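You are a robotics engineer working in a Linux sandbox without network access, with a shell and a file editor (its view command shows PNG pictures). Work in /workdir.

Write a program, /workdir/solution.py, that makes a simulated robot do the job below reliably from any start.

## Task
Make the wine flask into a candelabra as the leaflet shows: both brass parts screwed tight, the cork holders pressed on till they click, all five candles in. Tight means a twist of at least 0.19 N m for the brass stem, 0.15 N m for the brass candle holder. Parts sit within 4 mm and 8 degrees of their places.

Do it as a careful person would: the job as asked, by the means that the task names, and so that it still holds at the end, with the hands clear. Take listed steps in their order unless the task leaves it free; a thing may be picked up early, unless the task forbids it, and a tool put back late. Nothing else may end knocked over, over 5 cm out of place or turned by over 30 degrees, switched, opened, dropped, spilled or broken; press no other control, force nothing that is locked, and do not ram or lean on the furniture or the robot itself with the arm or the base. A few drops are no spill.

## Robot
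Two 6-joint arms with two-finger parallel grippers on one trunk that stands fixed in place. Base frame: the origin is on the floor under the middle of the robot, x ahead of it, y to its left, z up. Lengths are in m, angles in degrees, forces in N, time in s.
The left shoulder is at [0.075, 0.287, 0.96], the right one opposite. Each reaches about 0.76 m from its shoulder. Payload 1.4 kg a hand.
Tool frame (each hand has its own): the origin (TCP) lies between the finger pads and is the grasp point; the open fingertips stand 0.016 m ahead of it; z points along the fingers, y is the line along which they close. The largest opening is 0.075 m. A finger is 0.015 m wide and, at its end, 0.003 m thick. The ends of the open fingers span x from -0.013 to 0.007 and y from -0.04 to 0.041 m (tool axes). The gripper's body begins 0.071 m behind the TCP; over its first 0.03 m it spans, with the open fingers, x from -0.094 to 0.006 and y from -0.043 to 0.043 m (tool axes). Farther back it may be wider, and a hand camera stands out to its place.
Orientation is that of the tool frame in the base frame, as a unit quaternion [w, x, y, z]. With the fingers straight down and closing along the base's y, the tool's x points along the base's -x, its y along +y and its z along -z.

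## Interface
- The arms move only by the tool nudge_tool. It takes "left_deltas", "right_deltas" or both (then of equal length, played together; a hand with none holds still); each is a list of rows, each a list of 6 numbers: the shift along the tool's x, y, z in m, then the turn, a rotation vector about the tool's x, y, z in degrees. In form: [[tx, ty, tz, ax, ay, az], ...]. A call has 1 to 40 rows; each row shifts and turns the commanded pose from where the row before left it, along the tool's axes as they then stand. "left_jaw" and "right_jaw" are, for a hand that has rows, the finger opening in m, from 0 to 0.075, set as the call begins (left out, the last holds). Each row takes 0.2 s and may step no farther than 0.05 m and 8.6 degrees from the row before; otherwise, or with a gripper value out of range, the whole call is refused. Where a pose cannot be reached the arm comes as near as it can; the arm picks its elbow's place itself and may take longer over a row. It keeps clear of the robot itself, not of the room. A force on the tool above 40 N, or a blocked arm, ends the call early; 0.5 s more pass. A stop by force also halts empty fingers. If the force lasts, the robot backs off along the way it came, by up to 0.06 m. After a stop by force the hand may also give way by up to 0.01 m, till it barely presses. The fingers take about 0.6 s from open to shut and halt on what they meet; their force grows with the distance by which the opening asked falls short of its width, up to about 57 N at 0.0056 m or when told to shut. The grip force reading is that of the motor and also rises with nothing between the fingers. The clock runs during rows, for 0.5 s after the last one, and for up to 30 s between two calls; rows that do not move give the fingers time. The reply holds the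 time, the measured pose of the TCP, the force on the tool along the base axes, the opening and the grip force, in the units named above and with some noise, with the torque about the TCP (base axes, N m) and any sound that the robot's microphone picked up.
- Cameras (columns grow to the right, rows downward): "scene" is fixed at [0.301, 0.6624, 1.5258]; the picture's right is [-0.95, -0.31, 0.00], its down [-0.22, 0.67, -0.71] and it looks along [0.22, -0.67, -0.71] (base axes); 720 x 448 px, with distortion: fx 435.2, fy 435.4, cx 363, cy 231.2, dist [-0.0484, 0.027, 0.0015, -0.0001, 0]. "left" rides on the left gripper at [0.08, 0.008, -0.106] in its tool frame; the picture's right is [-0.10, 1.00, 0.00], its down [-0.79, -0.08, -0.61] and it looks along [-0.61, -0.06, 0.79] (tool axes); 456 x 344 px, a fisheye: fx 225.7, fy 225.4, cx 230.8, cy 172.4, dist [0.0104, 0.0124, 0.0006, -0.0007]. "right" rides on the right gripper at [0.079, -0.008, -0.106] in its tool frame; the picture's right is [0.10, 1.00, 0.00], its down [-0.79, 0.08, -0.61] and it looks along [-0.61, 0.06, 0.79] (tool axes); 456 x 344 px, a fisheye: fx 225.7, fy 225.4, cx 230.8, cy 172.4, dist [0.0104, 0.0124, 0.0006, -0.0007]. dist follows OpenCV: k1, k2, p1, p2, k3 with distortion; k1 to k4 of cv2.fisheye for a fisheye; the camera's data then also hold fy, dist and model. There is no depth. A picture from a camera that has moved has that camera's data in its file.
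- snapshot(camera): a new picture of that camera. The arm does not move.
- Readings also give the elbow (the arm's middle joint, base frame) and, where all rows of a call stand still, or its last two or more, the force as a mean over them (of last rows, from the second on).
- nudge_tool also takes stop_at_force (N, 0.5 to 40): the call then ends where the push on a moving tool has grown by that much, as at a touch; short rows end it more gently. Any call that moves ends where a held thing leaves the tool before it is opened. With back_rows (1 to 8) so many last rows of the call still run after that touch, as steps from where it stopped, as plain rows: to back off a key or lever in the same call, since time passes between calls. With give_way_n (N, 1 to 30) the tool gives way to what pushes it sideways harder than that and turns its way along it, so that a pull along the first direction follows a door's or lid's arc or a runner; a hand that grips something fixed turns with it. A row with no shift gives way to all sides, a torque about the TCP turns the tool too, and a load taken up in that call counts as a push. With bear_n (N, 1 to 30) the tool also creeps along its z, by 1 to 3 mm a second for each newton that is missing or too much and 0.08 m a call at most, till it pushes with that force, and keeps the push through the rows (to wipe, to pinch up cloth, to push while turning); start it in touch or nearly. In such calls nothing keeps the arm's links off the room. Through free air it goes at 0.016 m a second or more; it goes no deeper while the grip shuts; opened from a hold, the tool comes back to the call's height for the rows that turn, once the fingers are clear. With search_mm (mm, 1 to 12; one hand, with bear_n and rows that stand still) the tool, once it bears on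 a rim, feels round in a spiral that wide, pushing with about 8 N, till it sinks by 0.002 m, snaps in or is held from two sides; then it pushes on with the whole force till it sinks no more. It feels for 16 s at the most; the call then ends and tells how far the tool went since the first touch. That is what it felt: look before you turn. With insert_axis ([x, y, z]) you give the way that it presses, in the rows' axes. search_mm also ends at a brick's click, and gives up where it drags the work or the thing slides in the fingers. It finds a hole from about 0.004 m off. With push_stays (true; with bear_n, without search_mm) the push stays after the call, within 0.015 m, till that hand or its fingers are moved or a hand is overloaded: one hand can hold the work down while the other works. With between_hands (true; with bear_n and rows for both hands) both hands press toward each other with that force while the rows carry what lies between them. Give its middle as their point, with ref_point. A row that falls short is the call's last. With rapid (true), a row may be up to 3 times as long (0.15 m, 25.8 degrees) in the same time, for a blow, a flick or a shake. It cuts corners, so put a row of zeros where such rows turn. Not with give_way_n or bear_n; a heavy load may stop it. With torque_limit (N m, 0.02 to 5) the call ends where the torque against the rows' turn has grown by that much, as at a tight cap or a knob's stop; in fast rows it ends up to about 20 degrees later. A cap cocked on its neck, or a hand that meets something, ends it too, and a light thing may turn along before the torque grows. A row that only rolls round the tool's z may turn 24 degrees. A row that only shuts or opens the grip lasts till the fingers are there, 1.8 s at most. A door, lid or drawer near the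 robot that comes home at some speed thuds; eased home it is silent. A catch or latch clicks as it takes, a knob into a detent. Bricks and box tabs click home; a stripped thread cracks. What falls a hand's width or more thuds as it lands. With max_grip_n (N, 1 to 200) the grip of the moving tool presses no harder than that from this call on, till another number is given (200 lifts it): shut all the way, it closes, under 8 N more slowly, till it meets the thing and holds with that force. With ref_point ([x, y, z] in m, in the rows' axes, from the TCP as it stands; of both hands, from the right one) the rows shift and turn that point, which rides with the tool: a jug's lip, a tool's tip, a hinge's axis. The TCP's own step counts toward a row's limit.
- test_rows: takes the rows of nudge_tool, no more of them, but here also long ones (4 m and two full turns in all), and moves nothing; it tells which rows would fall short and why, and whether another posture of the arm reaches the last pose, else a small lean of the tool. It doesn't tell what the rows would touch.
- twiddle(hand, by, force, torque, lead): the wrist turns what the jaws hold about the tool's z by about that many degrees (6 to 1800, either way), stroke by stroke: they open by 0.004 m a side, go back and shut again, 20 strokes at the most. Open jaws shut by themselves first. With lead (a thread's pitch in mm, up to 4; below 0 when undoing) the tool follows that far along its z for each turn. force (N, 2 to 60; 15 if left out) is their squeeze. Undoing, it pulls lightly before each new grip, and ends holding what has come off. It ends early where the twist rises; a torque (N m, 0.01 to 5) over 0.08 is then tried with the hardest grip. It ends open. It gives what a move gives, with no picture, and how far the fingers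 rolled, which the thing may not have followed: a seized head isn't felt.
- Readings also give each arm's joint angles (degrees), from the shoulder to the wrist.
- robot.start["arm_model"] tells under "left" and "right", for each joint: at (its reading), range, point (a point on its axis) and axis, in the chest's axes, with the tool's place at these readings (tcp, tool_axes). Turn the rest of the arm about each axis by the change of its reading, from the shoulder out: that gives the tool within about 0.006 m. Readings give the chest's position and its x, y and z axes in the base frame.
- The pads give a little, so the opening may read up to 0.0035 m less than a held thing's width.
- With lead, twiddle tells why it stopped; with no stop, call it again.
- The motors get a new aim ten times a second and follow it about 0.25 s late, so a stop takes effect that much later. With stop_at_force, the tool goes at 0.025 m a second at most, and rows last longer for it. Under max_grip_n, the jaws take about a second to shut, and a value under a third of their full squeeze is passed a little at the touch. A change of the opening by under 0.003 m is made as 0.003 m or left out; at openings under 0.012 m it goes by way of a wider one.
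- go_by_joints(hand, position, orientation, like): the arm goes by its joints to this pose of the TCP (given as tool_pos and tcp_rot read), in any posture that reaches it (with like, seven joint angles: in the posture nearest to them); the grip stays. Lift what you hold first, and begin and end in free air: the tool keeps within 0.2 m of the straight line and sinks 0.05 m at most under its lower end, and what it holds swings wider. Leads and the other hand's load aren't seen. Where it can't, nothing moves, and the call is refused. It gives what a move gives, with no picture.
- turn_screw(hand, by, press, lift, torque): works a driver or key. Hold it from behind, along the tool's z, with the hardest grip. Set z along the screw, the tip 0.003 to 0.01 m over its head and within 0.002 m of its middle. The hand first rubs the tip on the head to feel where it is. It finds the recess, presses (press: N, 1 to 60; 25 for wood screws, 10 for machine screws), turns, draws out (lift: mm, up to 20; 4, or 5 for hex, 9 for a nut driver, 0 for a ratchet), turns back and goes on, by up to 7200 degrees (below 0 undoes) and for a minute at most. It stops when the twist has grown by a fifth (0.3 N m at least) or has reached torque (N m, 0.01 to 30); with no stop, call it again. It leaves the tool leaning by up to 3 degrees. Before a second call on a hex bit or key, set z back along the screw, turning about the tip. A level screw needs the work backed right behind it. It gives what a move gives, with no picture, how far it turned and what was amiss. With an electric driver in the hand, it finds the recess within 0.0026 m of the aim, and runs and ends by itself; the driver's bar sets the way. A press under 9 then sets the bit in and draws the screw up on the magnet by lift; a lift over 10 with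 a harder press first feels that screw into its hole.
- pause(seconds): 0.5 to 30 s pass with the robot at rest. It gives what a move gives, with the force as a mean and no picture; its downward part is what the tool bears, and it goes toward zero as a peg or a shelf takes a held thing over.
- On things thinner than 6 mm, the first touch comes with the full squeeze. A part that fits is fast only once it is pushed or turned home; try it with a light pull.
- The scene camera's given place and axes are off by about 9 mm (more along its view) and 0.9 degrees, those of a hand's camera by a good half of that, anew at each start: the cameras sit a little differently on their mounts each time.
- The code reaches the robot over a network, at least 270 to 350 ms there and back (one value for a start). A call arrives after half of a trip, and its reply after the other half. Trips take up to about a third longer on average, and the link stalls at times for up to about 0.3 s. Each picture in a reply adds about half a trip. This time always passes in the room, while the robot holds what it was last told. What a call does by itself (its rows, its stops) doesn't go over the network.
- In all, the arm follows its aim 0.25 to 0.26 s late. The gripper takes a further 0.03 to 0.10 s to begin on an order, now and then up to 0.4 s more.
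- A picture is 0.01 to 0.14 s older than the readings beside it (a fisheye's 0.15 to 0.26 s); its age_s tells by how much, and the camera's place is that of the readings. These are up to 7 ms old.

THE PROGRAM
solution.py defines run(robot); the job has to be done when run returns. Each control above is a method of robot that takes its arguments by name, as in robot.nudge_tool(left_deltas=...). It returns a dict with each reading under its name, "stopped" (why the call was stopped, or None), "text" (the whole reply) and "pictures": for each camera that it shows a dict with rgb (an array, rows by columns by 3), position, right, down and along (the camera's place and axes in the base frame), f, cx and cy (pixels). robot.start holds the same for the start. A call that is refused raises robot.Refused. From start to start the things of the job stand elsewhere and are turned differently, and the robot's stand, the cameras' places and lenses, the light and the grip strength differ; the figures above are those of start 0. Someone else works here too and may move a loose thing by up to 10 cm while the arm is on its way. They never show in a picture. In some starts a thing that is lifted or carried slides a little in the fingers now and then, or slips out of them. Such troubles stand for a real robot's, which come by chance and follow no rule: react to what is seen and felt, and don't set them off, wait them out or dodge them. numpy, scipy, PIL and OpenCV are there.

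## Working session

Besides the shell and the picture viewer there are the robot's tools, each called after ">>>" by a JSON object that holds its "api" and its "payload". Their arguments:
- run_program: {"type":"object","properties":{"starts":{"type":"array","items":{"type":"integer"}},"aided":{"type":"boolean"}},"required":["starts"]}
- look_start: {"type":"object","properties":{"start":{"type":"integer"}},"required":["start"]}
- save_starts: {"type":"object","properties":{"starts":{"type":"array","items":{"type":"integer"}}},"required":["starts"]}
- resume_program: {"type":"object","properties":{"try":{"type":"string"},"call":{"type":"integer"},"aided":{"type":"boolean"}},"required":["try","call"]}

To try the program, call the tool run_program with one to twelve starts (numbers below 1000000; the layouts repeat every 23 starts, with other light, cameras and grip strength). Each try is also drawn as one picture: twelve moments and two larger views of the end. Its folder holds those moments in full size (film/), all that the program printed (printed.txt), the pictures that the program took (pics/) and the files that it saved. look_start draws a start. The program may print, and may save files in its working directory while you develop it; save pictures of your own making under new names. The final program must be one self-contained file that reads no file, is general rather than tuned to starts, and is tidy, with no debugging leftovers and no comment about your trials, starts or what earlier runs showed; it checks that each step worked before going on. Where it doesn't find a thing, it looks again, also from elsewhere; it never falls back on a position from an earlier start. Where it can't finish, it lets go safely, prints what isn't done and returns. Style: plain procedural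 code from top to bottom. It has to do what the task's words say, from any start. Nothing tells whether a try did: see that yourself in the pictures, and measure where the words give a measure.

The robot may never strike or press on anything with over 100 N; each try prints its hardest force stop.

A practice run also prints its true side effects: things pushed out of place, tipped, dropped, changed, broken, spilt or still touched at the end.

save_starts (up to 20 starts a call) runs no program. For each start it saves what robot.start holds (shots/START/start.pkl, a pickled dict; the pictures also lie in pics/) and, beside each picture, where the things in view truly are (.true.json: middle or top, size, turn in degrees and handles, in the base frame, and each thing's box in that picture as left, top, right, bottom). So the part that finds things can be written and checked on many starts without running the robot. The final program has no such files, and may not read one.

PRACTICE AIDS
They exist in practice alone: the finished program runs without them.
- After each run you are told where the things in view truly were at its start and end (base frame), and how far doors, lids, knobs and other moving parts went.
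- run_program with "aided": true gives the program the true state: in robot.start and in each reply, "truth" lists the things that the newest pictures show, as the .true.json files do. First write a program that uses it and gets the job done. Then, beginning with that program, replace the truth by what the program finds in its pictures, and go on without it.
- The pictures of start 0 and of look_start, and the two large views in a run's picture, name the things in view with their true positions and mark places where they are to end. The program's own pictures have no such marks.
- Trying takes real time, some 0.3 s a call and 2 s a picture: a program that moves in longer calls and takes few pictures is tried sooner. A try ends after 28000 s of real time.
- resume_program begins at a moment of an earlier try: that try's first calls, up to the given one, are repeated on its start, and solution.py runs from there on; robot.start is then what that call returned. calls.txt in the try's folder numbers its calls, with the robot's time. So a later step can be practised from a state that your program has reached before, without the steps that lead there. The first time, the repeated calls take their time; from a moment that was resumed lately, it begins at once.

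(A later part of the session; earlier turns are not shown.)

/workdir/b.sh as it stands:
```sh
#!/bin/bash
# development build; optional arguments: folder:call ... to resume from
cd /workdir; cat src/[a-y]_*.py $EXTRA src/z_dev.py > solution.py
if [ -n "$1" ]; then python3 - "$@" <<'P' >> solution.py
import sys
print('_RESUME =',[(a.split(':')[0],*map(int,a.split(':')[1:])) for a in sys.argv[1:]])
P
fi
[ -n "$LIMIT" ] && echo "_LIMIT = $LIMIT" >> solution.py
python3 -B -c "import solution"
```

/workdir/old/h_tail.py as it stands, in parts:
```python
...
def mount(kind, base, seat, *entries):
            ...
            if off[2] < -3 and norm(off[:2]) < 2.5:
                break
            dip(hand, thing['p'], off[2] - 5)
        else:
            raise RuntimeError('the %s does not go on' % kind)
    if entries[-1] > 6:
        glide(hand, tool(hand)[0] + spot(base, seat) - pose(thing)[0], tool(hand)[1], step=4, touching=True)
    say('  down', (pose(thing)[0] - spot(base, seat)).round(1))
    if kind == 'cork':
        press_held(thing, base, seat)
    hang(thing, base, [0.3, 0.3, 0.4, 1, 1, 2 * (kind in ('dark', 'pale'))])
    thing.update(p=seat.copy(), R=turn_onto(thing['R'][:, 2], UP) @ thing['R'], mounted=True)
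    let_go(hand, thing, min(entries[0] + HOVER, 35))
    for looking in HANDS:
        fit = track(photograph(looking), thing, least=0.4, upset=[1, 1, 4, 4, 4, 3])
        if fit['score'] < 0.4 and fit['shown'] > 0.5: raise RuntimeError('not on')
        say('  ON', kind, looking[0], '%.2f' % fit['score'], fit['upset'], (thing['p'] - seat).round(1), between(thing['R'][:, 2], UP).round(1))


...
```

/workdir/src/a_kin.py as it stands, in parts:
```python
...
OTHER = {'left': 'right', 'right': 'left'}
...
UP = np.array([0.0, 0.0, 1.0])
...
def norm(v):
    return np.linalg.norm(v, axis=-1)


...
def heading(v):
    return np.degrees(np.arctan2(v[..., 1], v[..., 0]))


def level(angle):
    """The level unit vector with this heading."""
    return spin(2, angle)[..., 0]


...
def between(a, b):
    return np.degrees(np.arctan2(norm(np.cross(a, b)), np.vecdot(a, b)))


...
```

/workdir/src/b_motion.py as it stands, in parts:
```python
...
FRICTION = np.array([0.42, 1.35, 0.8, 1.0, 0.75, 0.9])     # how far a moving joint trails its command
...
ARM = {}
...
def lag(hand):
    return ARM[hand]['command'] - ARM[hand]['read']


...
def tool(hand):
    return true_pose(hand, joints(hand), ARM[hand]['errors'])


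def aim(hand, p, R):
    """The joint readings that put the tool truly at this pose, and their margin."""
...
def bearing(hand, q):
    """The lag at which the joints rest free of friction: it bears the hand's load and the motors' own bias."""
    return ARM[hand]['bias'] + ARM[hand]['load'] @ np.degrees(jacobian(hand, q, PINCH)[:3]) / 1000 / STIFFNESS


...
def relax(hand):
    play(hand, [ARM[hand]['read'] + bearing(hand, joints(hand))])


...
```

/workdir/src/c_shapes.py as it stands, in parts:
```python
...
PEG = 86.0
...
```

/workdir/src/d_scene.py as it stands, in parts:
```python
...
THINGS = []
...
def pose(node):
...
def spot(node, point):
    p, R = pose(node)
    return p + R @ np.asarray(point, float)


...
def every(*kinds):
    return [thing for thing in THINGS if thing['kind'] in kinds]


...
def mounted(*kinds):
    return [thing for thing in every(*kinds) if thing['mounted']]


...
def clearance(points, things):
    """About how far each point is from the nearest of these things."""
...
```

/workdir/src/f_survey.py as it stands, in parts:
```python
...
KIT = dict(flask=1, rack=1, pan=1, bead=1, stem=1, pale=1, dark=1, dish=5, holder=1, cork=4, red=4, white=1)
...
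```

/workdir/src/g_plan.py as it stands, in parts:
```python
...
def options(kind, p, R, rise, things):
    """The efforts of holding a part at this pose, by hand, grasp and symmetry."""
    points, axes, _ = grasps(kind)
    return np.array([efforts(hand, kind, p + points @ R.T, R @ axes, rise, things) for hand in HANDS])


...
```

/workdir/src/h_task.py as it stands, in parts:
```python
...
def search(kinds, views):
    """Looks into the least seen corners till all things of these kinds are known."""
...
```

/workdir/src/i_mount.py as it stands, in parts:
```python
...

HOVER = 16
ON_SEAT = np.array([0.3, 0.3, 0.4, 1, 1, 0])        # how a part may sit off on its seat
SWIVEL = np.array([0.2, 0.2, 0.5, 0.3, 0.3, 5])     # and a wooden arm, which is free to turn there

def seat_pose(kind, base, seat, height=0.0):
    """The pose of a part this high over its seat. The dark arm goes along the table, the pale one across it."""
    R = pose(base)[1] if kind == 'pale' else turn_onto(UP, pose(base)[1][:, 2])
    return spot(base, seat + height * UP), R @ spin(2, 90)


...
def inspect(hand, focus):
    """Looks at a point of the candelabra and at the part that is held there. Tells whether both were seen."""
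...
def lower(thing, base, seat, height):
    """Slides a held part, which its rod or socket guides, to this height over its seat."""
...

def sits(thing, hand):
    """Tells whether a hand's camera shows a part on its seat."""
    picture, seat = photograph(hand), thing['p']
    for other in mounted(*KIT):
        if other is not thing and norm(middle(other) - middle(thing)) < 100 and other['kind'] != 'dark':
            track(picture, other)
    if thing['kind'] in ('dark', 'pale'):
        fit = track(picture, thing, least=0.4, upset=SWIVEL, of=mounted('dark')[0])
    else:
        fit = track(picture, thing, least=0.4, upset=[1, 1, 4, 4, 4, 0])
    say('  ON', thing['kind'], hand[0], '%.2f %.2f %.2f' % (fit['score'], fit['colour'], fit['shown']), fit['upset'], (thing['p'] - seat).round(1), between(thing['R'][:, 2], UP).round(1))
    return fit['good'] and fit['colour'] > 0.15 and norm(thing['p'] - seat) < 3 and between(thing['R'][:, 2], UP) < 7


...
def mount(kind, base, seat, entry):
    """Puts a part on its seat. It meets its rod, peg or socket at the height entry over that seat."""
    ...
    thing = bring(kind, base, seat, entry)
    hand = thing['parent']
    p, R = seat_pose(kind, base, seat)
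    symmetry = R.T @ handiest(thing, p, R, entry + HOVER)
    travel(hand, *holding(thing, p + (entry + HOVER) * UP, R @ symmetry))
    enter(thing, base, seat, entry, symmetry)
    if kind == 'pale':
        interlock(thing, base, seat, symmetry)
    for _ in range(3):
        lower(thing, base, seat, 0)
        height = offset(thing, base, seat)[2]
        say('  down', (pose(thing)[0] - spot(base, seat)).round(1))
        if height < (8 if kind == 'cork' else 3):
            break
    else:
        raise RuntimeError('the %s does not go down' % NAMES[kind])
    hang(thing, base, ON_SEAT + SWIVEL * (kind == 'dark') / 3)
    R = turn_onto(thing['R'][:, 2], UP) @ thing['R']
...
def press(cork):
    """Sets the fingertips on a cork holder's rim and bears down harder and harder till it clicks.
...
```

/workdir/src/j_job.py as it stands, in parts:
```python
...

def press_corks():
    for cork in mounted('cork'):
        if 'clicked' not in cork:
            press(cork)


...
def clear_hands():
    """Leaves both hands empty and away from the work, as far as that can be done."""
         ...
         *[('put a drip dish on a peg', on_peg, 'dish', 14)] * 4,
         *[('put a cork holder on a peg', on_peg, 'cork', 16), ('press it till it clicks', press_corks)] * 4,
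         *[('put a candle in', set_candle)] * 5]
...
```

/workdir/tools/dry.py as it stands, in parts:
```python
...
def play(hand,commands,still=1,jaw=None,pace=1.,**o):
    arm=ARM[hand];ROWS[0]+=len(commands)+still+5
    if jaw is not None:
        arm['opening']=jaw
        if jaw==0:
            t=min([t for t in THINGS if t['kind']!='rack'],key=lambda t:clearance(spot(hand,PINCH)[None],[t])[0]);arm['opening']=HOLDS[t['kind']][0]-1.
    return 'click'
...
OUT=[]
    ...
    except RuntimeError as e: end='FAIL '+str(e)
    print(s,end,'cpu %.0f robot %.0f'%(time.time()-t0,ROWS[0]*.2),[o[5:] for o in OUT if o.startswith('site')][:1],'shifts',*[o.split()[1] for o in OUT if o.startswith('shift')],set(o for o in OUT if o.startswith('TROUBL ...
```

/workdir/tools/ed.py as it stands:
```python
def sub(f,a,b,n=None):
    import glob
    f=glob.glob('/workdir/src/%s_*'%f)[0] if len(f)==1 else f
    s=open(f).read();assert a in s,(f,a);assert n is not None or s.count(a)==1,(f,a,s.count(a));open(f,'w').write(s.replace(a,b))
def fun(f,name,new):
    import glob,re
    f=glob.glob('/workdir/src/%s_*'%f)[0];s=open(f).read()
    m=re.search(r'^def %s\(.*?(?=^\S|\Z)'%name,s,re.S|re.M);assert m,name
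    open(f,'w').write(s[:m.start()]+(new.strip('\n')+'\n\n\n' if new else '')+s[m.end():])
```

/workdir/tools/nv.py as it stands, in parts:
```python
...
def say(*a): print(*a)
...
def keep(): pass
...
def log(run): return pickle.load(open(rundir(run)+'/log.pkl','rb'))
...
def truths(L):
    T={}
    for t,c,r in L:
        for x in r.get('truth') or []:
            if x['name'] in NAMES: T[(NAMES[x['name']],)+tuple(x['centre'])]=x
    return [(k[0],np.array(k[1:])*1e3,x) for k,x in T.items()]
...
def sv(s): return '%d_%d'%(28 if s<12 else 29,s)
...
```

>>> {"api": "resume_program", "payload": {"try": "034_start1", "call": 547, "aided": true}}

```text
start 1: the program ran to its end; ended at 2387 s after 790 calls; force stops 0; side effects: wc cup4 is still touched; picture: runs/035_start1/film.png
truly, at the start (base frame, m): copper drip pan middle [0.545, -0.048, 0.745], turned 90.0 degrees; wooden bead middle [0.461, 0.108, 0.752], turned 103.0 degrees; dark arm middle [0.305, 0.485, 0.753], turned 175.0 degrees; pale arm middle [0.382, 0.259, 0.753], turned 81.0 degrees; tin drip dish middle [0.283, 0.382, 0.744], turned -84.0 degrees; red candle middle [0.541, -0.267, 0.787], turned -78.0 degrees; tin drip dish middle [0.291, 0.193, 0.744], turned 93.0 degrees; red candle middle [0.548, -0.302, 0.787], turned -78.0 degrees; tin drip dish middle [0.225, 0.193, 0.744], turned -1.0 degrees; red candle middle [0.556, -0.337, 0.787], turned -78.0 degrees; tin drip dish middle [0.478, 0.183, 0.744], turned 167.0 degrees; red candle middle [0.563, -0.372, 0.787], turned -78.0 degrees; tin drip dish middle [0.232, 0.108, 0.744], turned -26.0 degrees; white candle middle [0.571, -0.408, 0.787], turned -78.0 degrees; brass stem middle [0.3, 0.065, 0.758],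 turned 109.0 degrees; brass candle holder middle [0.395, -0.477, 0.754], turned 169.0 degrees
truly, at the end (base frame, m): copper drip pan middle [0.391, -0.009, 0.951], turned 76.0 degrees; wooden bead middle [0.391, -0.008, 0.982], turned 22.0 degrees; dark arm middle [0.391, -0.009, 0.969], turned 65.0 degrees; pale arm middle [0.391, -0.009, 0.969], turned -25.0 degrees; tin drip dish middle [0.427, 0.068, 0.975], turned 141.0 degrees; red candle middle [0.541, -0.267, 0.787], turned -78.0 degrees; tin drip dish middle [0.468, -0.045, 0.975], turned 129.0 degrees; red candle middle [0.548, -0.302, 0.787], turned -78.0 degrees; tin drip dish middle [0.355, -0.086, 0.975], turned -171.0 degrees; red candle middle [0.556, -0.337, 0.787], turned -78.0 degrees; tin drip dish middle [0.391, -0.008, 0.999], turned 39.0 degrees; red candle middle [0.563, -0.372, 0.787], turned -78.0 degrees; tin drip dish middle [0.314, 0.027, 0.975], turned 18.0 degrees; white candle middle [0.571, -0.408, 0.787], turned -78.0 degrees; brass stem middle [0.391, -0.008, 0.965], turned 14.0 degrees; brass candle holder middle [0.391, -0.008, 1.011], turned -139.0 degrees
EXC 
  File "solution.py", line 2015, in call
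    raise ValueError('stopped from outside')
ValueError: stopped from outside

calls 1337 steps left 9
```

```bash
cd /workdir; grep -v " tap \|  see\|  hold\|   at " runs/035_start1/say.txt | cut -c1-190 | sed -n '1,250p' | awk '!/  line /' ; cat v/dry.txt | head -5
```

```text
[547|0] bring bead 4.01
[547|0] fetch bead left [470. 270. 752.] pitch 40.00
[558|3]   got 24.80 [-0.9  0.3 -0.7]
[561|4]   watch 4.68 264.00
[577|12]   DIP bead 0 [ 0.1 -0.3 -8. ] [ 0.   1.2 -0.2 -0.1  0.2 -0.2]
[581|14]   down [-0.8  0.3  0.7]
[585|15]   ON bead l 0.78 0.94 0.92 False [-0.2  0.1 -0.2] 0.50
[586|16]   ON bead r 0.66 0.77 0.91 False [-0.   0.1  0. ] 0.50
[586|16] STEP put the middle drip dish on
[586|16] bring dish 4.11
[586|16] fetch dish left [473. 182. 745.] pitch 40.00
[595|19]   got 42.30 [-1.   0.7 -0.2]
[598|20]   watch 5.09 256.00
[616|28]   DIP dish 0 [ 0.5 -0.3 -6. ] [-0.1  0.9  0.2 -0.2 -0.  -0.2]
[620|30]   down [ 0.8 -0.3  0.9]
[624|31]   ON dish l 0.55 0.68 0.91 False [-0.1  0.  -0.1] 0.30
[625|32]   ON dish r 0.60 0.89 0.97 False [-0. -0.  0.] 0.30
[625|32] STEP put the brass holder on
[625|32] bring holder 4.13
[625|32] fetch holder right [ 390. -482.  754.] pitch 40.00
[634|35]   got 26.50 [-1.   0.2 -0. ]
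[637|36]   watch 4.62 239.00
[649|42]   DIP holder 0 [ 0.2 -0.  -3.1] [-0.1  1.  -0.4 -0.4 -0.1 -0.3]
[652|44]   down [-0.2  0.1  0.8]
[656|45]   ON holder l 0.77 0.97 0.62 False [-0.  0.  0.] 0.20
[657|46]   ON holder r 0.62 1.00 1.00 False [0.  0.1 0.1] 0.20
[657|46] STEP screw the brass holder tight
[661|47] screw holder right 21
[669|48]   stroke [0.27 0.29 0.29 0.08] [-0.   0.1 77.2] [399.2   1.3 740. ] 31.50 [-4.7  0.3 -0. ]
[679|49]   stroke [0.22 0.2  0.18 0.2 ] [-0.   0.1 77.2] [390.8  -0.9 740. ] 25.50 [ 3.9 -3.3 -0. ]
[689|50]   stroke [0.29 0.22 0.27 0.14] [ 0.   0.1 76.9] [390.8  -3.1 740. ] 25.50 [ 3.3 -1.3 -0. ]
[699|51]   stroke [0.21 0.22 0.22 0.19] [ 0.   0.1 76.9] [391.2  -3.2 740. ] 26.70 [ 0.3 -1.4 -0. ]
[708|52]   stroke [0.25 0.12 0.26 0.13] [ 0.   0.  76.4] [391.1  -2.7 740. ] 27.40 [ 1.5 -1.8  0. ]
[717|53]   stroke [0.21 0.12 0.15 0.18] [-0.  -0.  76.1] [390.8  -2.5 740. ] 26.70 [ 1.6 -2.2 -0. ]
[726|54]   stroke [0.22 0.14 0.19 0.05] [-0.  -0.1 75.9] [390.6  -2.2 740. ] 25.50 [ 1.1 -1.6  0. ]
[735|55]   stroke [0.28 0.24 0.24 0.3 ] [-0.  -0.1 75.6] [390.1  -2.5 740. ] 25.50 [ 3.8 -1.9 -0. ]
[745|56]   stroke [0.14 0.19 0.2  0.16] [-0.  -0.1 75.3] [390.6  -3.2 740. ] 25.50 [ 1.8 -1.2 -0. ]
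[754|57]   stroke [0.16 0.2  0.24 0.17] [-0.  -0.2 75. ] [390.4  -3.2 740. ] 25.50 [ 2.3 -1.3 -0. ]
[763|58]   stroke [0.26 0.19 0.1  0.07] [-0.  -0.2 74.8] [390.4  -3.  740. ] 25.50 [ 0.6 -0.7 -0. ]
[772|59]   stroke [0.29 0.25 0.26 0.24] [-0.1 -0.2 74.4] [390.1  -3.  740. ] 25.50 [ 3.2 -1.3  0. ]
[783|60]   stroke [0.28 0.26 0.32 0.24] [-0.1 -0.2 74.3] [390.5  -3.4 740. ] 25.50 [ 3.5 -1.5 -0. ]
[793|61]   stroke [0.12 0.12 0.27 0.23] [-0.1 -0.2 73.7] [390.4  -4.3 740. ] 26.70 [ 0.7 -0.1 -0. ]
[802|62]   stroke [0.19 0.22 0.24 0.27] [-0.1 -0.2 73.4] [390.3  -3.8 740. ] 27.10 [-0.1 -0.6  0. ]
[809|63]   stroke [0.47 0.61] [-0.1 -0.3 73.2] [390.2  -3.9 740. ] 26.90 [-5.  -2.8 -0. ]
[812|64] STEP see where the pegs are
[815|65] cross [0.59 0.52 0.44 0.4  0.32 0.37 0.37 0.37 0.59 1.39 1.37 1.28 0.84 0.79 0.63 0.71 0.44 0.4  0.34 0.31 0.4  0.35 0.47 0.7  1.44 1.43 1.3  0.89 0.87 0.66]
[815|65]   heading [-121.1, -31.2]
[818|66] cross [1.42 1.37 0.78 0.64 0.65 0.62 0.6  0.69 0.67 0.62 0.5  0.57 0.52 0.59 1.27 1.26 0.8  0.54 0.55 0.56 0.58 0.58 0.58 0.6  0.64 0.6  0.57 0.57 0.65 1.47]
[818|66]   heading [59.2, 149.1]
[818|66] STEP put a drip dish on a peg
[818|66] bring dish 5.84
[818|66] fetch dish left [286. 192. 745.] pitch 35.00
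[828|69]   got 42.10 [-0.3 -0.5  0.8]
[831|70]   watch 4.85 246.00
[884|82]   DIP dish 0 [-0.1  0.2 -7.3] [-0.2  0.9  0.6 -0.9  0.1 -0.2]
[887|84]   down [0.2 0.1 1.2]
[891|85]   ON dish l 0.62 0.76 0.87 False [-0.  0.  0.] 0.20
[892|86]   ON dish r 0.62 0.42 0.95 False [ 0.1 -0.   0.1] 0.30
[892|86] STEP put a drip dish on a peg
[892|86] bring dish 6.07
[892|86] fetch dish left [277. 382. 745.] pitch 30.00
[909|89]   got 41.60 [ 0.7 -0.3  0. ]
[913|90]   watch 4.68 236.00
[941|100]   DIP dish 0 [-0.4 -0.7 -5. ] [-0.1  0.8  0.7 -0.6  0.2 -0.2]
[944|102]   down [-0.4 -0.6  1.2]
[948|103]   ON dish l 0.59 0.92 0.92 False [-0.1  0.2 -0.2] 0.40
[949|104]   ON dish r 0.57 0.49 0.97 False [0.  0.  0.3] 0.50
[949|104] STEP put a drip dish on a peg
[949|104] bring dish 12.29
[949|104] fetch dish left [218. 193. 745.] pitch 35.00
[959|107]   got 42.80 [-0.5 -0.1  0.8]
[963|108]   watch 5.04 228.00
[978|116]   DIP dish 0 [-0.4  0.9 -6.4] [ 0.3  1.5  0.4 -0.7  0.   0.2]
[982|118]   down [-0.1  0.8  1.7]
[986|119]   ON dish l 0.90 1.00 0.98 False [0.2 0.2 0.1] 0.10
[987|120]   ON dish r 0.57 0.83 0.97 False [-0.  -0.   0.1] 0.20
[987|120] STEP put a drip dish on a peg
[987|120] bring dish 10.02
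[987|120] fetch dish left [225. 107. 744.] pitch 35.00
[1003|123]   got 42.30 [-2.6 -1.8  0.4]
[1006|124]   watch 5.50 234.00
[1029|134]   DIP dish 0 [-1.4 -3.3  0.9] [ 0.3  1.8  0.5 -0.7  1.9  0.2]
[1082|150]   wiggle [-1.6 -3.1  1.3]
[1085|152]   DIP dish 1 [ -7.  -12.2   1.2] [ 0.3  1.7  0.7 -0.5  1.8  0.2]
[1106|162]   DIP dish 2 [-0.8 -0.4 -2.1] [ 0.2  1.9  0.8 -0.3  1.   0.1]
[1108|162]   watch 6.98 216.00
[1126|172]   DIP dish 3 [ 0.7  0.4 -9.2] [ 0.2  0.7  0.3  0.1 -0.   0.1]
[1129|174]   down [ 0.7  0.3 -0.5]
[1133|175]   ON dish l 0.71 1.00 0.93 False [-0.1 -0.2 -0. ] 0.20
[1134|176]   ON dish r 0.54 0.70 0.97 False [-0.   0.1  0.4] 0.40
[1134|176] STEP put a cork holder on a peg
[1134|176] bring cork 3.58
[1134|176] fetch cork right [ 471. -380.  754.] pitch 40.00
[1145|179]   got 22.30 [ 0.3 -0.4  0.5]
[1148|180]   watch 4.62 236.00
[1182|190]   DIP cork 0 [ 0.2  0.5 -3. ] [-0.6  1.8 -0.   0.3 -0.3 -0.7]
[1189|192]   down [0.5 0.6 7. ]
[1193|193]   ON cork l 0.72 1.00 1.00 False [-0.  -0.1  0.1] 0.40
[1194|194]   ON cork r 0.58 0.97 1.00 False [-0.  0.  0.] 0.60
[1194|194] STEP press it till it clicks
[1208|197]   press 2 [-0.9 -0.3  3.2]
[1209|197]   press 4 [-1.  -0.6  2.9]
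[1210|197]   press 6 [-1.5 -0.9  1.9]
[1211|197]   press 8 [-6.4 -4.4 -0.9]
[1215|199]   PRESSED False [-86.01  -0.06  20.12]
[1215|199] STEP put a cork holder on a peg
[1215|199] bring cork 4.31
[1215|199] fetch cork right [ 591. -121.  754.] pitch 40.00
[1225|202]   got 21.60 [0.3 0.4 1.4]
[1228|203]   watch 4.32 241.00
[1266|211]   DIP cork 0 [-0.4 -0.4 -3.7] [-0.7  1.   0.9 -0.2 -0.1 -0.6]
[1273|213]   down [-0.3 -0.   5.2]
[1277|214]   ON cork l 0.78 1.00 1.00 True [-2.3  0.5  0.7] 3.90
[1278|215]   ON cork r 0.66 0.97 0.78 False [0.5 0.1 0.6] 1.70
[1278|215] STEP press it till it clicks
[1297|218]   press 2 [0.4 0.2 1.9]
[1298|218]   press 4 [0.2 0.3 1.6]
[1299|218]   press 6 [-0.7  0.6  0.7]
[1300|218]   press 8 [-7.1  4.6 -2.3]
[1304|220]   PRESSED False [84.59  0.71 17.5 ]
[1304|220] STEP put a cork holder on a peg
[1304|220] bring cork 3.78
[1304|220] fetch cork right [ 429. -231.  754.] pitch 40.00
[1313|223]   got 22.80 [-0.1 -0.2 -0.6]
[1316|224]   watch 4.59 248.00
[1337|232] Traceback (most recent call last):
  File "solution.py", line 2035, in run
    _run(proxy)
    ~~~~^^^^^^^
  File "solution.py", line 1940, in run
    while steps and attempt(*steps[0][1:]):
                    ~~~~~~~^^^^^^^^^^^^^^^
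  File "solution.py", line 1906, in attempt
    action(*arguments)
    ~~~~~~^^^^^^^^^^^^
  File "solution.py", line 1840, in on_peg
    mount(kind, *max(pegs, key=lambda peg: spot(*peg)[0]), 26.4 - height)
    ~~~~~^^^^^^^^^^^^^^^^^^^^^^^^^^^^^^^^^^^^^^^^^^^^^^^^^^^^^^^^^^^^^^^^
  File "solution.py", line 1655, in mount
    enter(thing, base, seat, entry, symmetry)
    ~~~~~^^^^^^^^^^^^^^^^^^^^^^^^^^^^^^^^^^^^
  File "solution.py", line 1562, in enter
    if not dip(hand, thing['p'], pose(thing)[0][2] - spot(base, seat + (entry - min(entry, 6)) * UP)[2]):
           ~~~^^^^^^^^^^^^^^^^^^^^^^^^^^^^^^^^^^^^^^^^^^^^^^^^^^^^^^^^^^^^^^^^^^^^^^^^^^^^^^^^^^^^^^^^^^
  File "solution.py", line 329, in dip
    play(hand, [ARM[hand]['command'] + shoulder * min(short, 0.4)])
    ~~~~^^^^^^^^^^^^^^^^^^^^^^^^^^^^^^^^^^^^^^^^^^^^^^^^^^^^^^^^^^^
  File "solution.py", line 243, in play
    reply = JOB['robot'].nudge_tool(**{hand + '_deltas': rows[first:first + 40].round(9).tolist()}, **options)
  File "solution.py", line 2015, in call
    raise ValueError('stopped from outside')
ValueError: stopped from outside

[1337|232] real 2406.19 cpu 70.77 robot 2386.60
0 FAIL put a cork holder on a peg cpu 65 robot 1214 ['[400.   0. 740.] from [ 575. -153.  740.]'] shifts bead dish dish pan holder dark {"TROUBLE 'cork'"} angle 25 max bring 7 watch [5.0, 5.0, 6.0] slow 0
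1 FAIL screw the brass stem tight cpu 14 robot 455 ['[400. -20. 740.] from [410.  -3. 740.]'] shifts bead cork stem {"TROUBLE 'stem'"} angle 60 max bring 6 watch [5.0] slow 0
2 FAIL put a cork holder on a peg cpu 60 robot 1151 ['[400.  10. 740.] from [517. -46. 740.]'] shifts dish cork dish dark {"TROUBLE 'cork'"} angle 82 max bring 9 watch [5.0, 5.0, 6.0] slow 0
3 done cpu 35 robot 1223 ['[400. -20. 740.] from [455. -55. 740.]'] shifts holder set() angle 65 max bring 9 watch [5.0, 5.0, 6.0] slow 1
4 FAIL screw the brass stem tight cpu 11 robot 415 ['[400. -10. 740.] from [423. -95. 740.]'] shifts stem {"TROUBLE 'stem'"} angle 54 max bring 8 watch [5.0] slow 0
```

View /workdir/runs/035_start1/film.png

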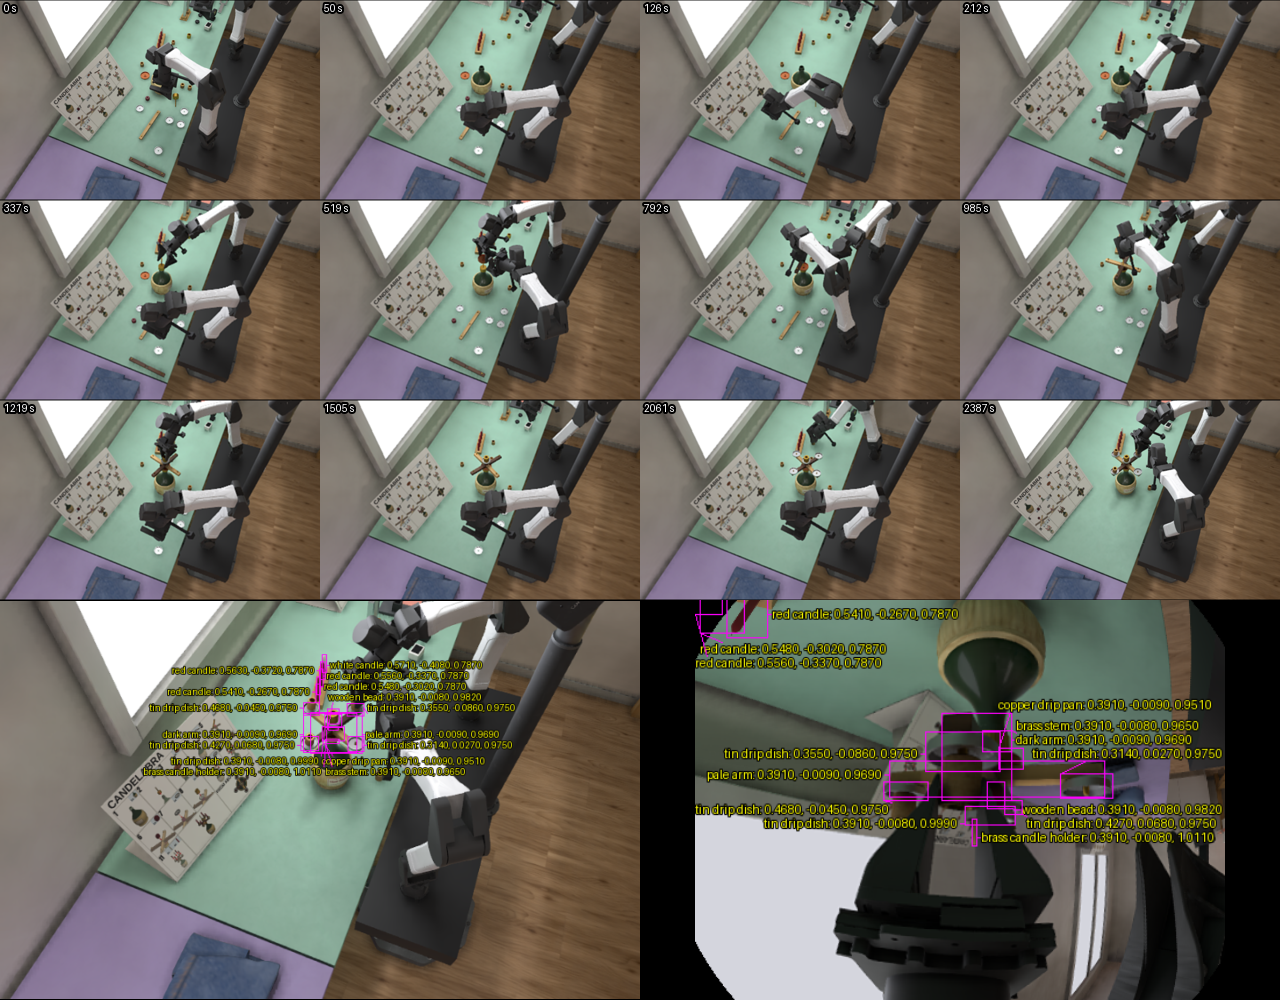

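```bash
cd /workdir && sed -i 's/NAMES/TRUE_NAMES/g' tools/nv.py && sed -i "s/if t\['kind'\]!='rack'\]/if t['kind']!='rack' and not (t['kind']=='flask' and t['mounted'])]/" tools/dry.py && cut -c1-200 v/dry.txt | tail -18; ./py tools/w.py "35_1:192,193,197,198,199,212,214,218,219,220" 2.2 5 "(160,70,300,270)"
```

```text
0 FAIL put a cork holder on a peg cpu 65 robot 1214 ['[400.   0. 740.] from [ 575. -153.  740.]'] shifts bead dish dish pan holder dark {"TROUBLE 'cork'"} angle 25 max bring 7 watch [5.0, 5.0, 6.0] sl
1 FAIL screw the brass stem tight cpu 14 robot 455 ['[400. -20. 740.] from [410.  -3. 740.]'] shifts bead cork stem {"TROUBLE 'stem'"} angle 60 max bring 6 watch [5.0] slow 0
2 FAIL put a cork holder on a peg cpu 60 robot 1151 ['[400.  10. 740.] from [517. -46. 740.]'] shifts dish cork dish dark {"TROUBLE 'cork'"} angle 82 max bring 9 watch [5.0, 5.0, 6.0] slow 0
3 done cpu 35 robot 1223 ['[400. -20. 740.] from [455. -55. 740.]'] shifts holder set() angle 65 max bring 9 watch [5.0, 5.0, 6.0] slow 1
4 FAIL screw the brass stem tight cpu 11 robot 415 ['[400. -10. 740.] from [423. -95. 740.]'] shifts stem {"TROUBLE 'stem'"} angle 54 max bring 8 watch [5.0] slow 0
Traceback (most recent call last):
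  File "/workdir/tools/dry.py", line 44, in <module>
    print(s,end,'cpu %.0f robot %.0f'%(time.time()-t0,ROWS[0]*.2),[o[5:] for o in OUT if o.startswith('site')][:1],'shifts',*[o.split()[1] for o in OUT if o.startswith('shift')],set(o for o in OUT if 
                                                                                                                                                                                                        
ValueError: max() iterable argument is empty
```

View /workdir/v/a.png

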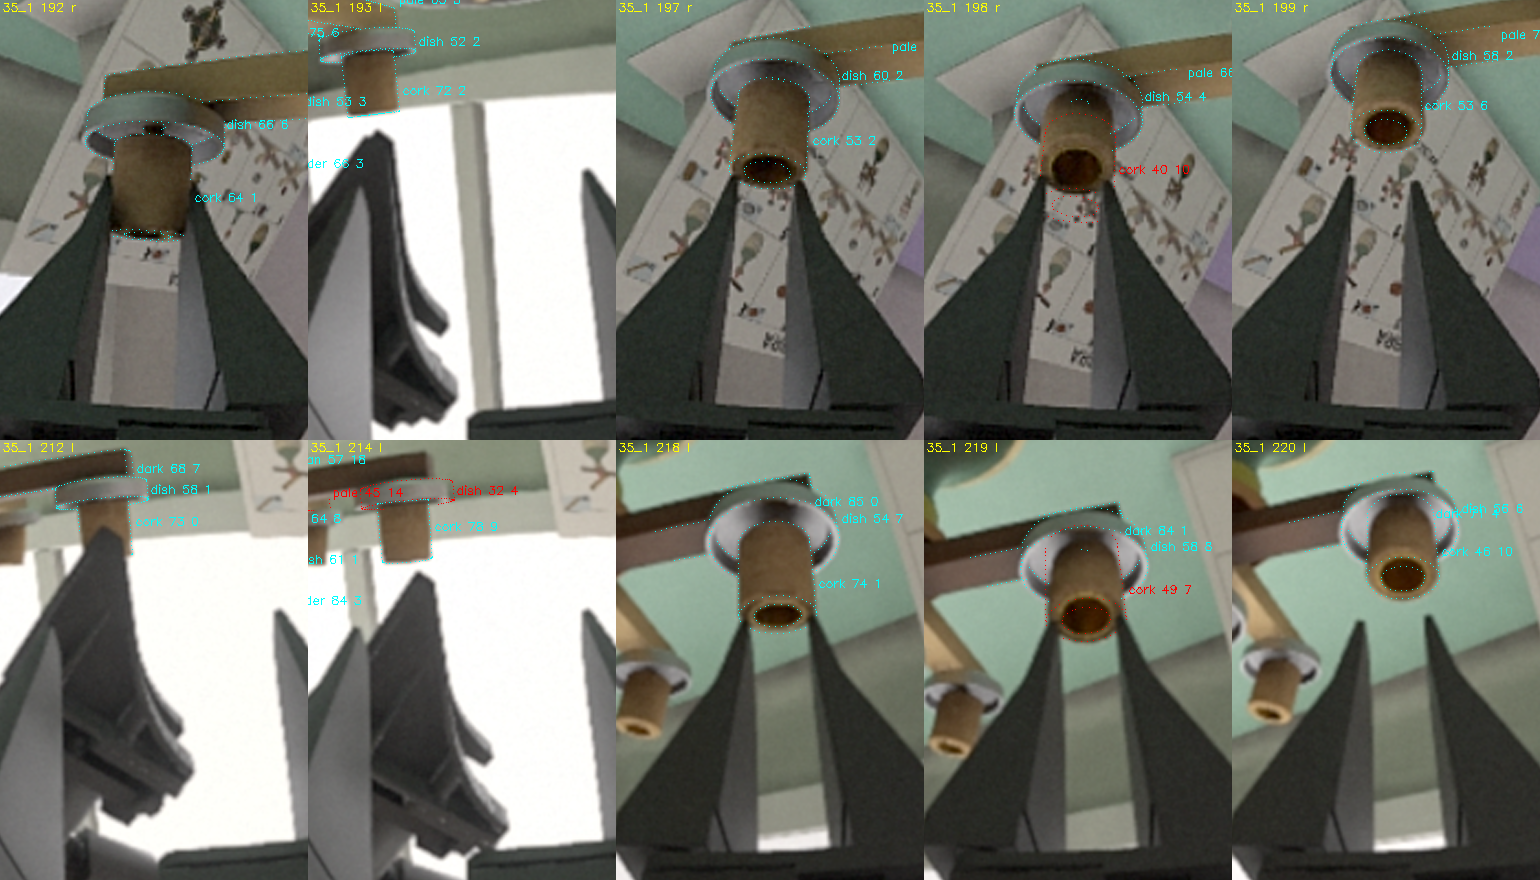

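```bash
cd /workdir && cat > v/e.py <<'E'
from ed import *
fun('i','press','')
sub('i','''def sits(''','''def press(cork, base, seat):
    """Bears down on a held cork holder, harder and harder till it clicks, and steers against any drift.
    The push leans a little toward the flask's foot, so that the flask doesn't tip."""
    hand = cork['parent']
    p, R = tool(hand)
    lean, steer = LEAN * level(heading(mounted('flask')[0]['p'] - p)), 0 * UP
    for push in np.arange(3, 30, 1.5):
        moved = tool(hand)[0] - p
        if norm(moved / [8, 8, 17]) > 1:
            break
        steer = steer - 0.12 * moved * [1, 1, 0]
        ARM[hand]['load'] = steer + push * (lean - UP)
        q = aim(hand, p + moved * UP, R)[0]
        text = play(hand, [q + bearing(hand, q) + FRICTION * [0, 1, 0, 0, 0, 0]], still=2)
        if push % 3 == 0 or 'click' in text: inspect(OTHER[hand], spot(base, seat))
        say('  press', push, (tool(hand)[0] - p).round(1), (pose(cork)[0] - spot(base, seat)).round(1), between(pose(cork)[1][:, 2], UP).round(1), lag(hand).round(1), ARM[hand]['opening'])
        if 'click' in text:
            break
    ARM[hand]['load'] = 0 * UP
    relax(hand)


def sits(''')
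sub('i',"HOVER = 16\n","HOVER = 16\nLEAN = 0.08\n")
sub('i',"""    for _ in range(3):
        lower(thing, base, seat, 0)""","""    if kind == 'cork':
        keep()
        press(thing, base, seat)
    for _ in range(3):
        lower(thing, base, seat, 0)""")
sub('j',"""('put a cork holder on a peg', on_peg, 'cork', 16), ('press it till it clicks', press_corks)""","""('press a cork holder onto a peg', on_peg, 'cork', 16)""")
fun('j','press_corks','')
sub('tools/dry.py',"if o.startswith('bring'))","if o.startswith('bring'))if any(o.startswith('bring') for o in OUT) else 0")
E
./py v/e.py; cat > exp/v1.py <<'E'
LEAN = 0
_vp = viewpoint
def viewpoint(hand, target, slopes, *a):
    return _vp(hand, target, (10, 45) if slopes == (5, 25) else slopes, *a)
def rig():
    search(KIT, 3)
    every('flask')[0]['mounted'] = True
    for t in every('pale', 'dark'): t['mounted'] = True
def rig_cork():
    pegs = [(arm, np.array([x, 0, 16.])) for arm in mounted('dark', 'pale') for x in (-PEG, PEG)
            if clearance(spot(arm, [x, 0, 16])[None], mounted('cork'))[0] > 20]
    mount('cork', *min(pegs, key=lambda peg: abs(spot(*peg)[1]) / 100 + options('cork', *seat_pose('cork', *peg), 26, THINGS)[1].min().clip(0, 20)), 10.4)
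def attempt(action, *a):
    try:
        action(*a)
    except RuntimeError as e:
        say('TROUBLE', e); clear_hands()
    return True
STEPS = [('s', survey), ('r', rig), ('c', rig_cork), ('c', rig_cork), ('k', set_candle), ('k', set_candle)]
E
cat > v/q.py <<'E'
from nv import *
import json
for s in range(23):
    L=log(sv(s));T=truths(L)
    print(s,[(k,p[:2].round().tolist()) for k,p,x in T if k in('pale','dark','holder','white')])
E
./py v/q.py; LIMIT=1100 EXTRA=exp/v1.py ./b.sh; (nohup ./py tools/dry.py "range(23)" > v/dry.txt 2>&1 &)
```

```text
0 [('dark', [676.0, 232.0]), ('pale', [478.0, 315.0]), ('white', [503.0, -444.0]), ('holder', [571.0, 27.0])]
1 [('dark', [305.0, 485.0]), ('pale', [382.0, 259.0]), ('white', [571.0, -408.0]), ('holder', [395.0, -477.0])]
2 [('dark', [615.0, 250.0]), ('pale', [549.0, 266.0]), ('white', [547.0, -362.0]), ('holder', [653.0, -136.0])]
3 [('dark', [428.0, 388.0]), ('pale', [426.0, 162.0]), ('white', [501.0, -380.0]), ('holder', [315.0, -74.0])]
4 [('dark', [438.0, 360.0]), ('pale', [427.0, 177.0]), ('white', [517.0, -453.0]), ('holder', [406.0, -266.0])]
5 [('dark', [493.0, 103.0]), ('pale', [430.0, 111.0]), ('white', [414.0, -524.0]), ('holder', [332.0, -461.0])]
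6 [('dark', [672.0, 178.0]), ('pale', [538.0, 84.0]), ('white', [512.0, -454.0]), ('holder', [634.0, -571.0])]
7 [('dark', [564.0, 226.0]), ('pale', [323.0, 379.0]), ('white', [381.0, -394.0]), ('holder', [583.0, -226.0])]
8 [('dark', [420.0, 469.0]), ('pale', [557.0, 321.0]), ('white', [460.0, -413.0]), ('holder', [479.0, -165.0])]
9 [('dark', [605.0, 222.0]), ('pale', [673.0, 126.0]), ('white', [623.0, -493.0]), ('holder', [465.0, -224.0])]
10 [('dark', [532.0, 154.0]), ('pale', [415.0, 287.0]), ('white', [488.0, -427.0]), ('holder', [518.0, -211.0])]
11 [('dark', [562.0, 279.0]), ('pale', [486.0, 318.0]), ('white', [549.0, -515.0]), ('holder', [548.0, -211.0])]
12 [('dark', [553.0, 263.0]), ('pale', [495.0, 297.0]), ('white', [488.0, -457.0]), ('holder', [392.0, -169.0])]
13 [('dark', [622.0, 127.0]), ('pale', [524.0, 250.0]), ('white', [514.0, -438.0]), ('holder', [321.0, -127.0])]
14 [('dark', [582.0, 216.0]), ('pale', [465.0, 56.0]), ('white', [549.0, -399.0]), ('holder', [688.0, -233.0])]
15 [('dark', [398.0, 183.0]), ('pale', [542.0, 164.0]), ('white', [419.0, -519.0]), ('holder', [320.0, -475.0])]
16 [('dark', [555.0, 270.0]), ('pale', [499.0, 300.0]), ('white', [436.0, -379.0]), ('holder', [636.0, -254.0])]
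17 [('dark', [590.0, 285.0]), ('pale', [429.0, 285.0]), ('white', [443.0, -487.0]), ('holder', [610.0, -145.0])]
18 [('dark', [630.0, 215.0]), ('pale', [528.0, 209.0]), ('white', [477.0, -570.0]), ('holder', [412.0, -76.0])]
19 [('dark', [555.0, 273.0]), ('pale', [383.0, 163.0]), ('white', [619.0, -314.0]), ('holder', [544.0, -156.0])]
20 [('dark', [604.0, 377.0]), ('pale', [490.0, 294.0]), ('white', [417.0, -334.0]), ('holder', [344.0, -142.0])]
21 [('dark', [563.0, 158.0]), ('pale', [484.0, 373.0]), ('white', [606.0, -504.0]), ('holder', [580.0, -303.0])]
22 [('dark', [524.0, 265.0]), ('pale', [438.0, 136.0]), ('white', [437.0, -356.0]), ('holder', [225.0, -206.0])]
```

```bash
cd /workdir && ls && cat b.sh && wc -l src/*.py && cat exp/v1.py && cat v/dry.txt | tail -40
```

```text
b.sh
exp
old
par
pics
py
runs
shots
solution.py
src
start0
tools
v
#!/bin/bash
# development build; optional arguments: folder:call ... to resume from
cd /workdir; cat src/[a-y]_*.py $EXTRA src/z_dev.py > solution.py
if [ -n "$1" ]; then python3 - "$@" <<'P' >> solution.py
import sys
print('_RESUME =',[(a.split(':')[0],*map(int,a.split(':')[1:])) for a in sys.argv[1:]])
P
fi
[ -n "$LIMIT" ] && echo "_LIMIT = $LIMIT" >> solution.py
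python3 -B -c "import solution"
  138 src/a_kin.py
  200 src/b_motion.py
  107 src/c_shapes.py
  142 src/d_scene.py
  214 src/e_vision.py
  213 src/f_survey.py
  233 src/g_plan.py
  229 src/h_task.py
  338 src/i_mount.py
  115 src/j_job.py
  101 src/z_dev.py
 2030 total
LEAN = 0
_vp = viewpoint
def viewpoint(hand, target, slopes, *a):
    return _vp(hand, target, (10, 45) if slopes == (5, 25) else slopes, *a)
def rig():
    search(KIT, 3)
    every('flask')[0]['mounted'] = True
    for t in every('pale', 'dark'): t['mounted'] = True
def rig_cork():
    pegs = [(arm, np.array([x, 0, 16.])) for arm in mounted('dark', 'pale') for x in (-PEG, PEG)
            if clearance(spot(arm, [x, 0, 16])[None], mounted('cork'))[0] > 20]
    mount('cork', *min(pegs, key=lambda peg: abs(spot(*peg)[1]) / 100 + options('cork', *seat_pose('cork', *peg), 26, THINGS)[1].min().clip(0, 20)), 10.4)
def attempt(action, *a):
    try:
        action(*a)
    except RuntimeError as e:
        say('TROUBLE', e); clear_hands()
    return True
STEPS = [('s', survey), ('r', rig), ('c', rig_cork), ('c', rig_cork), ('k', set_candle), ('k', set_candle)]
```

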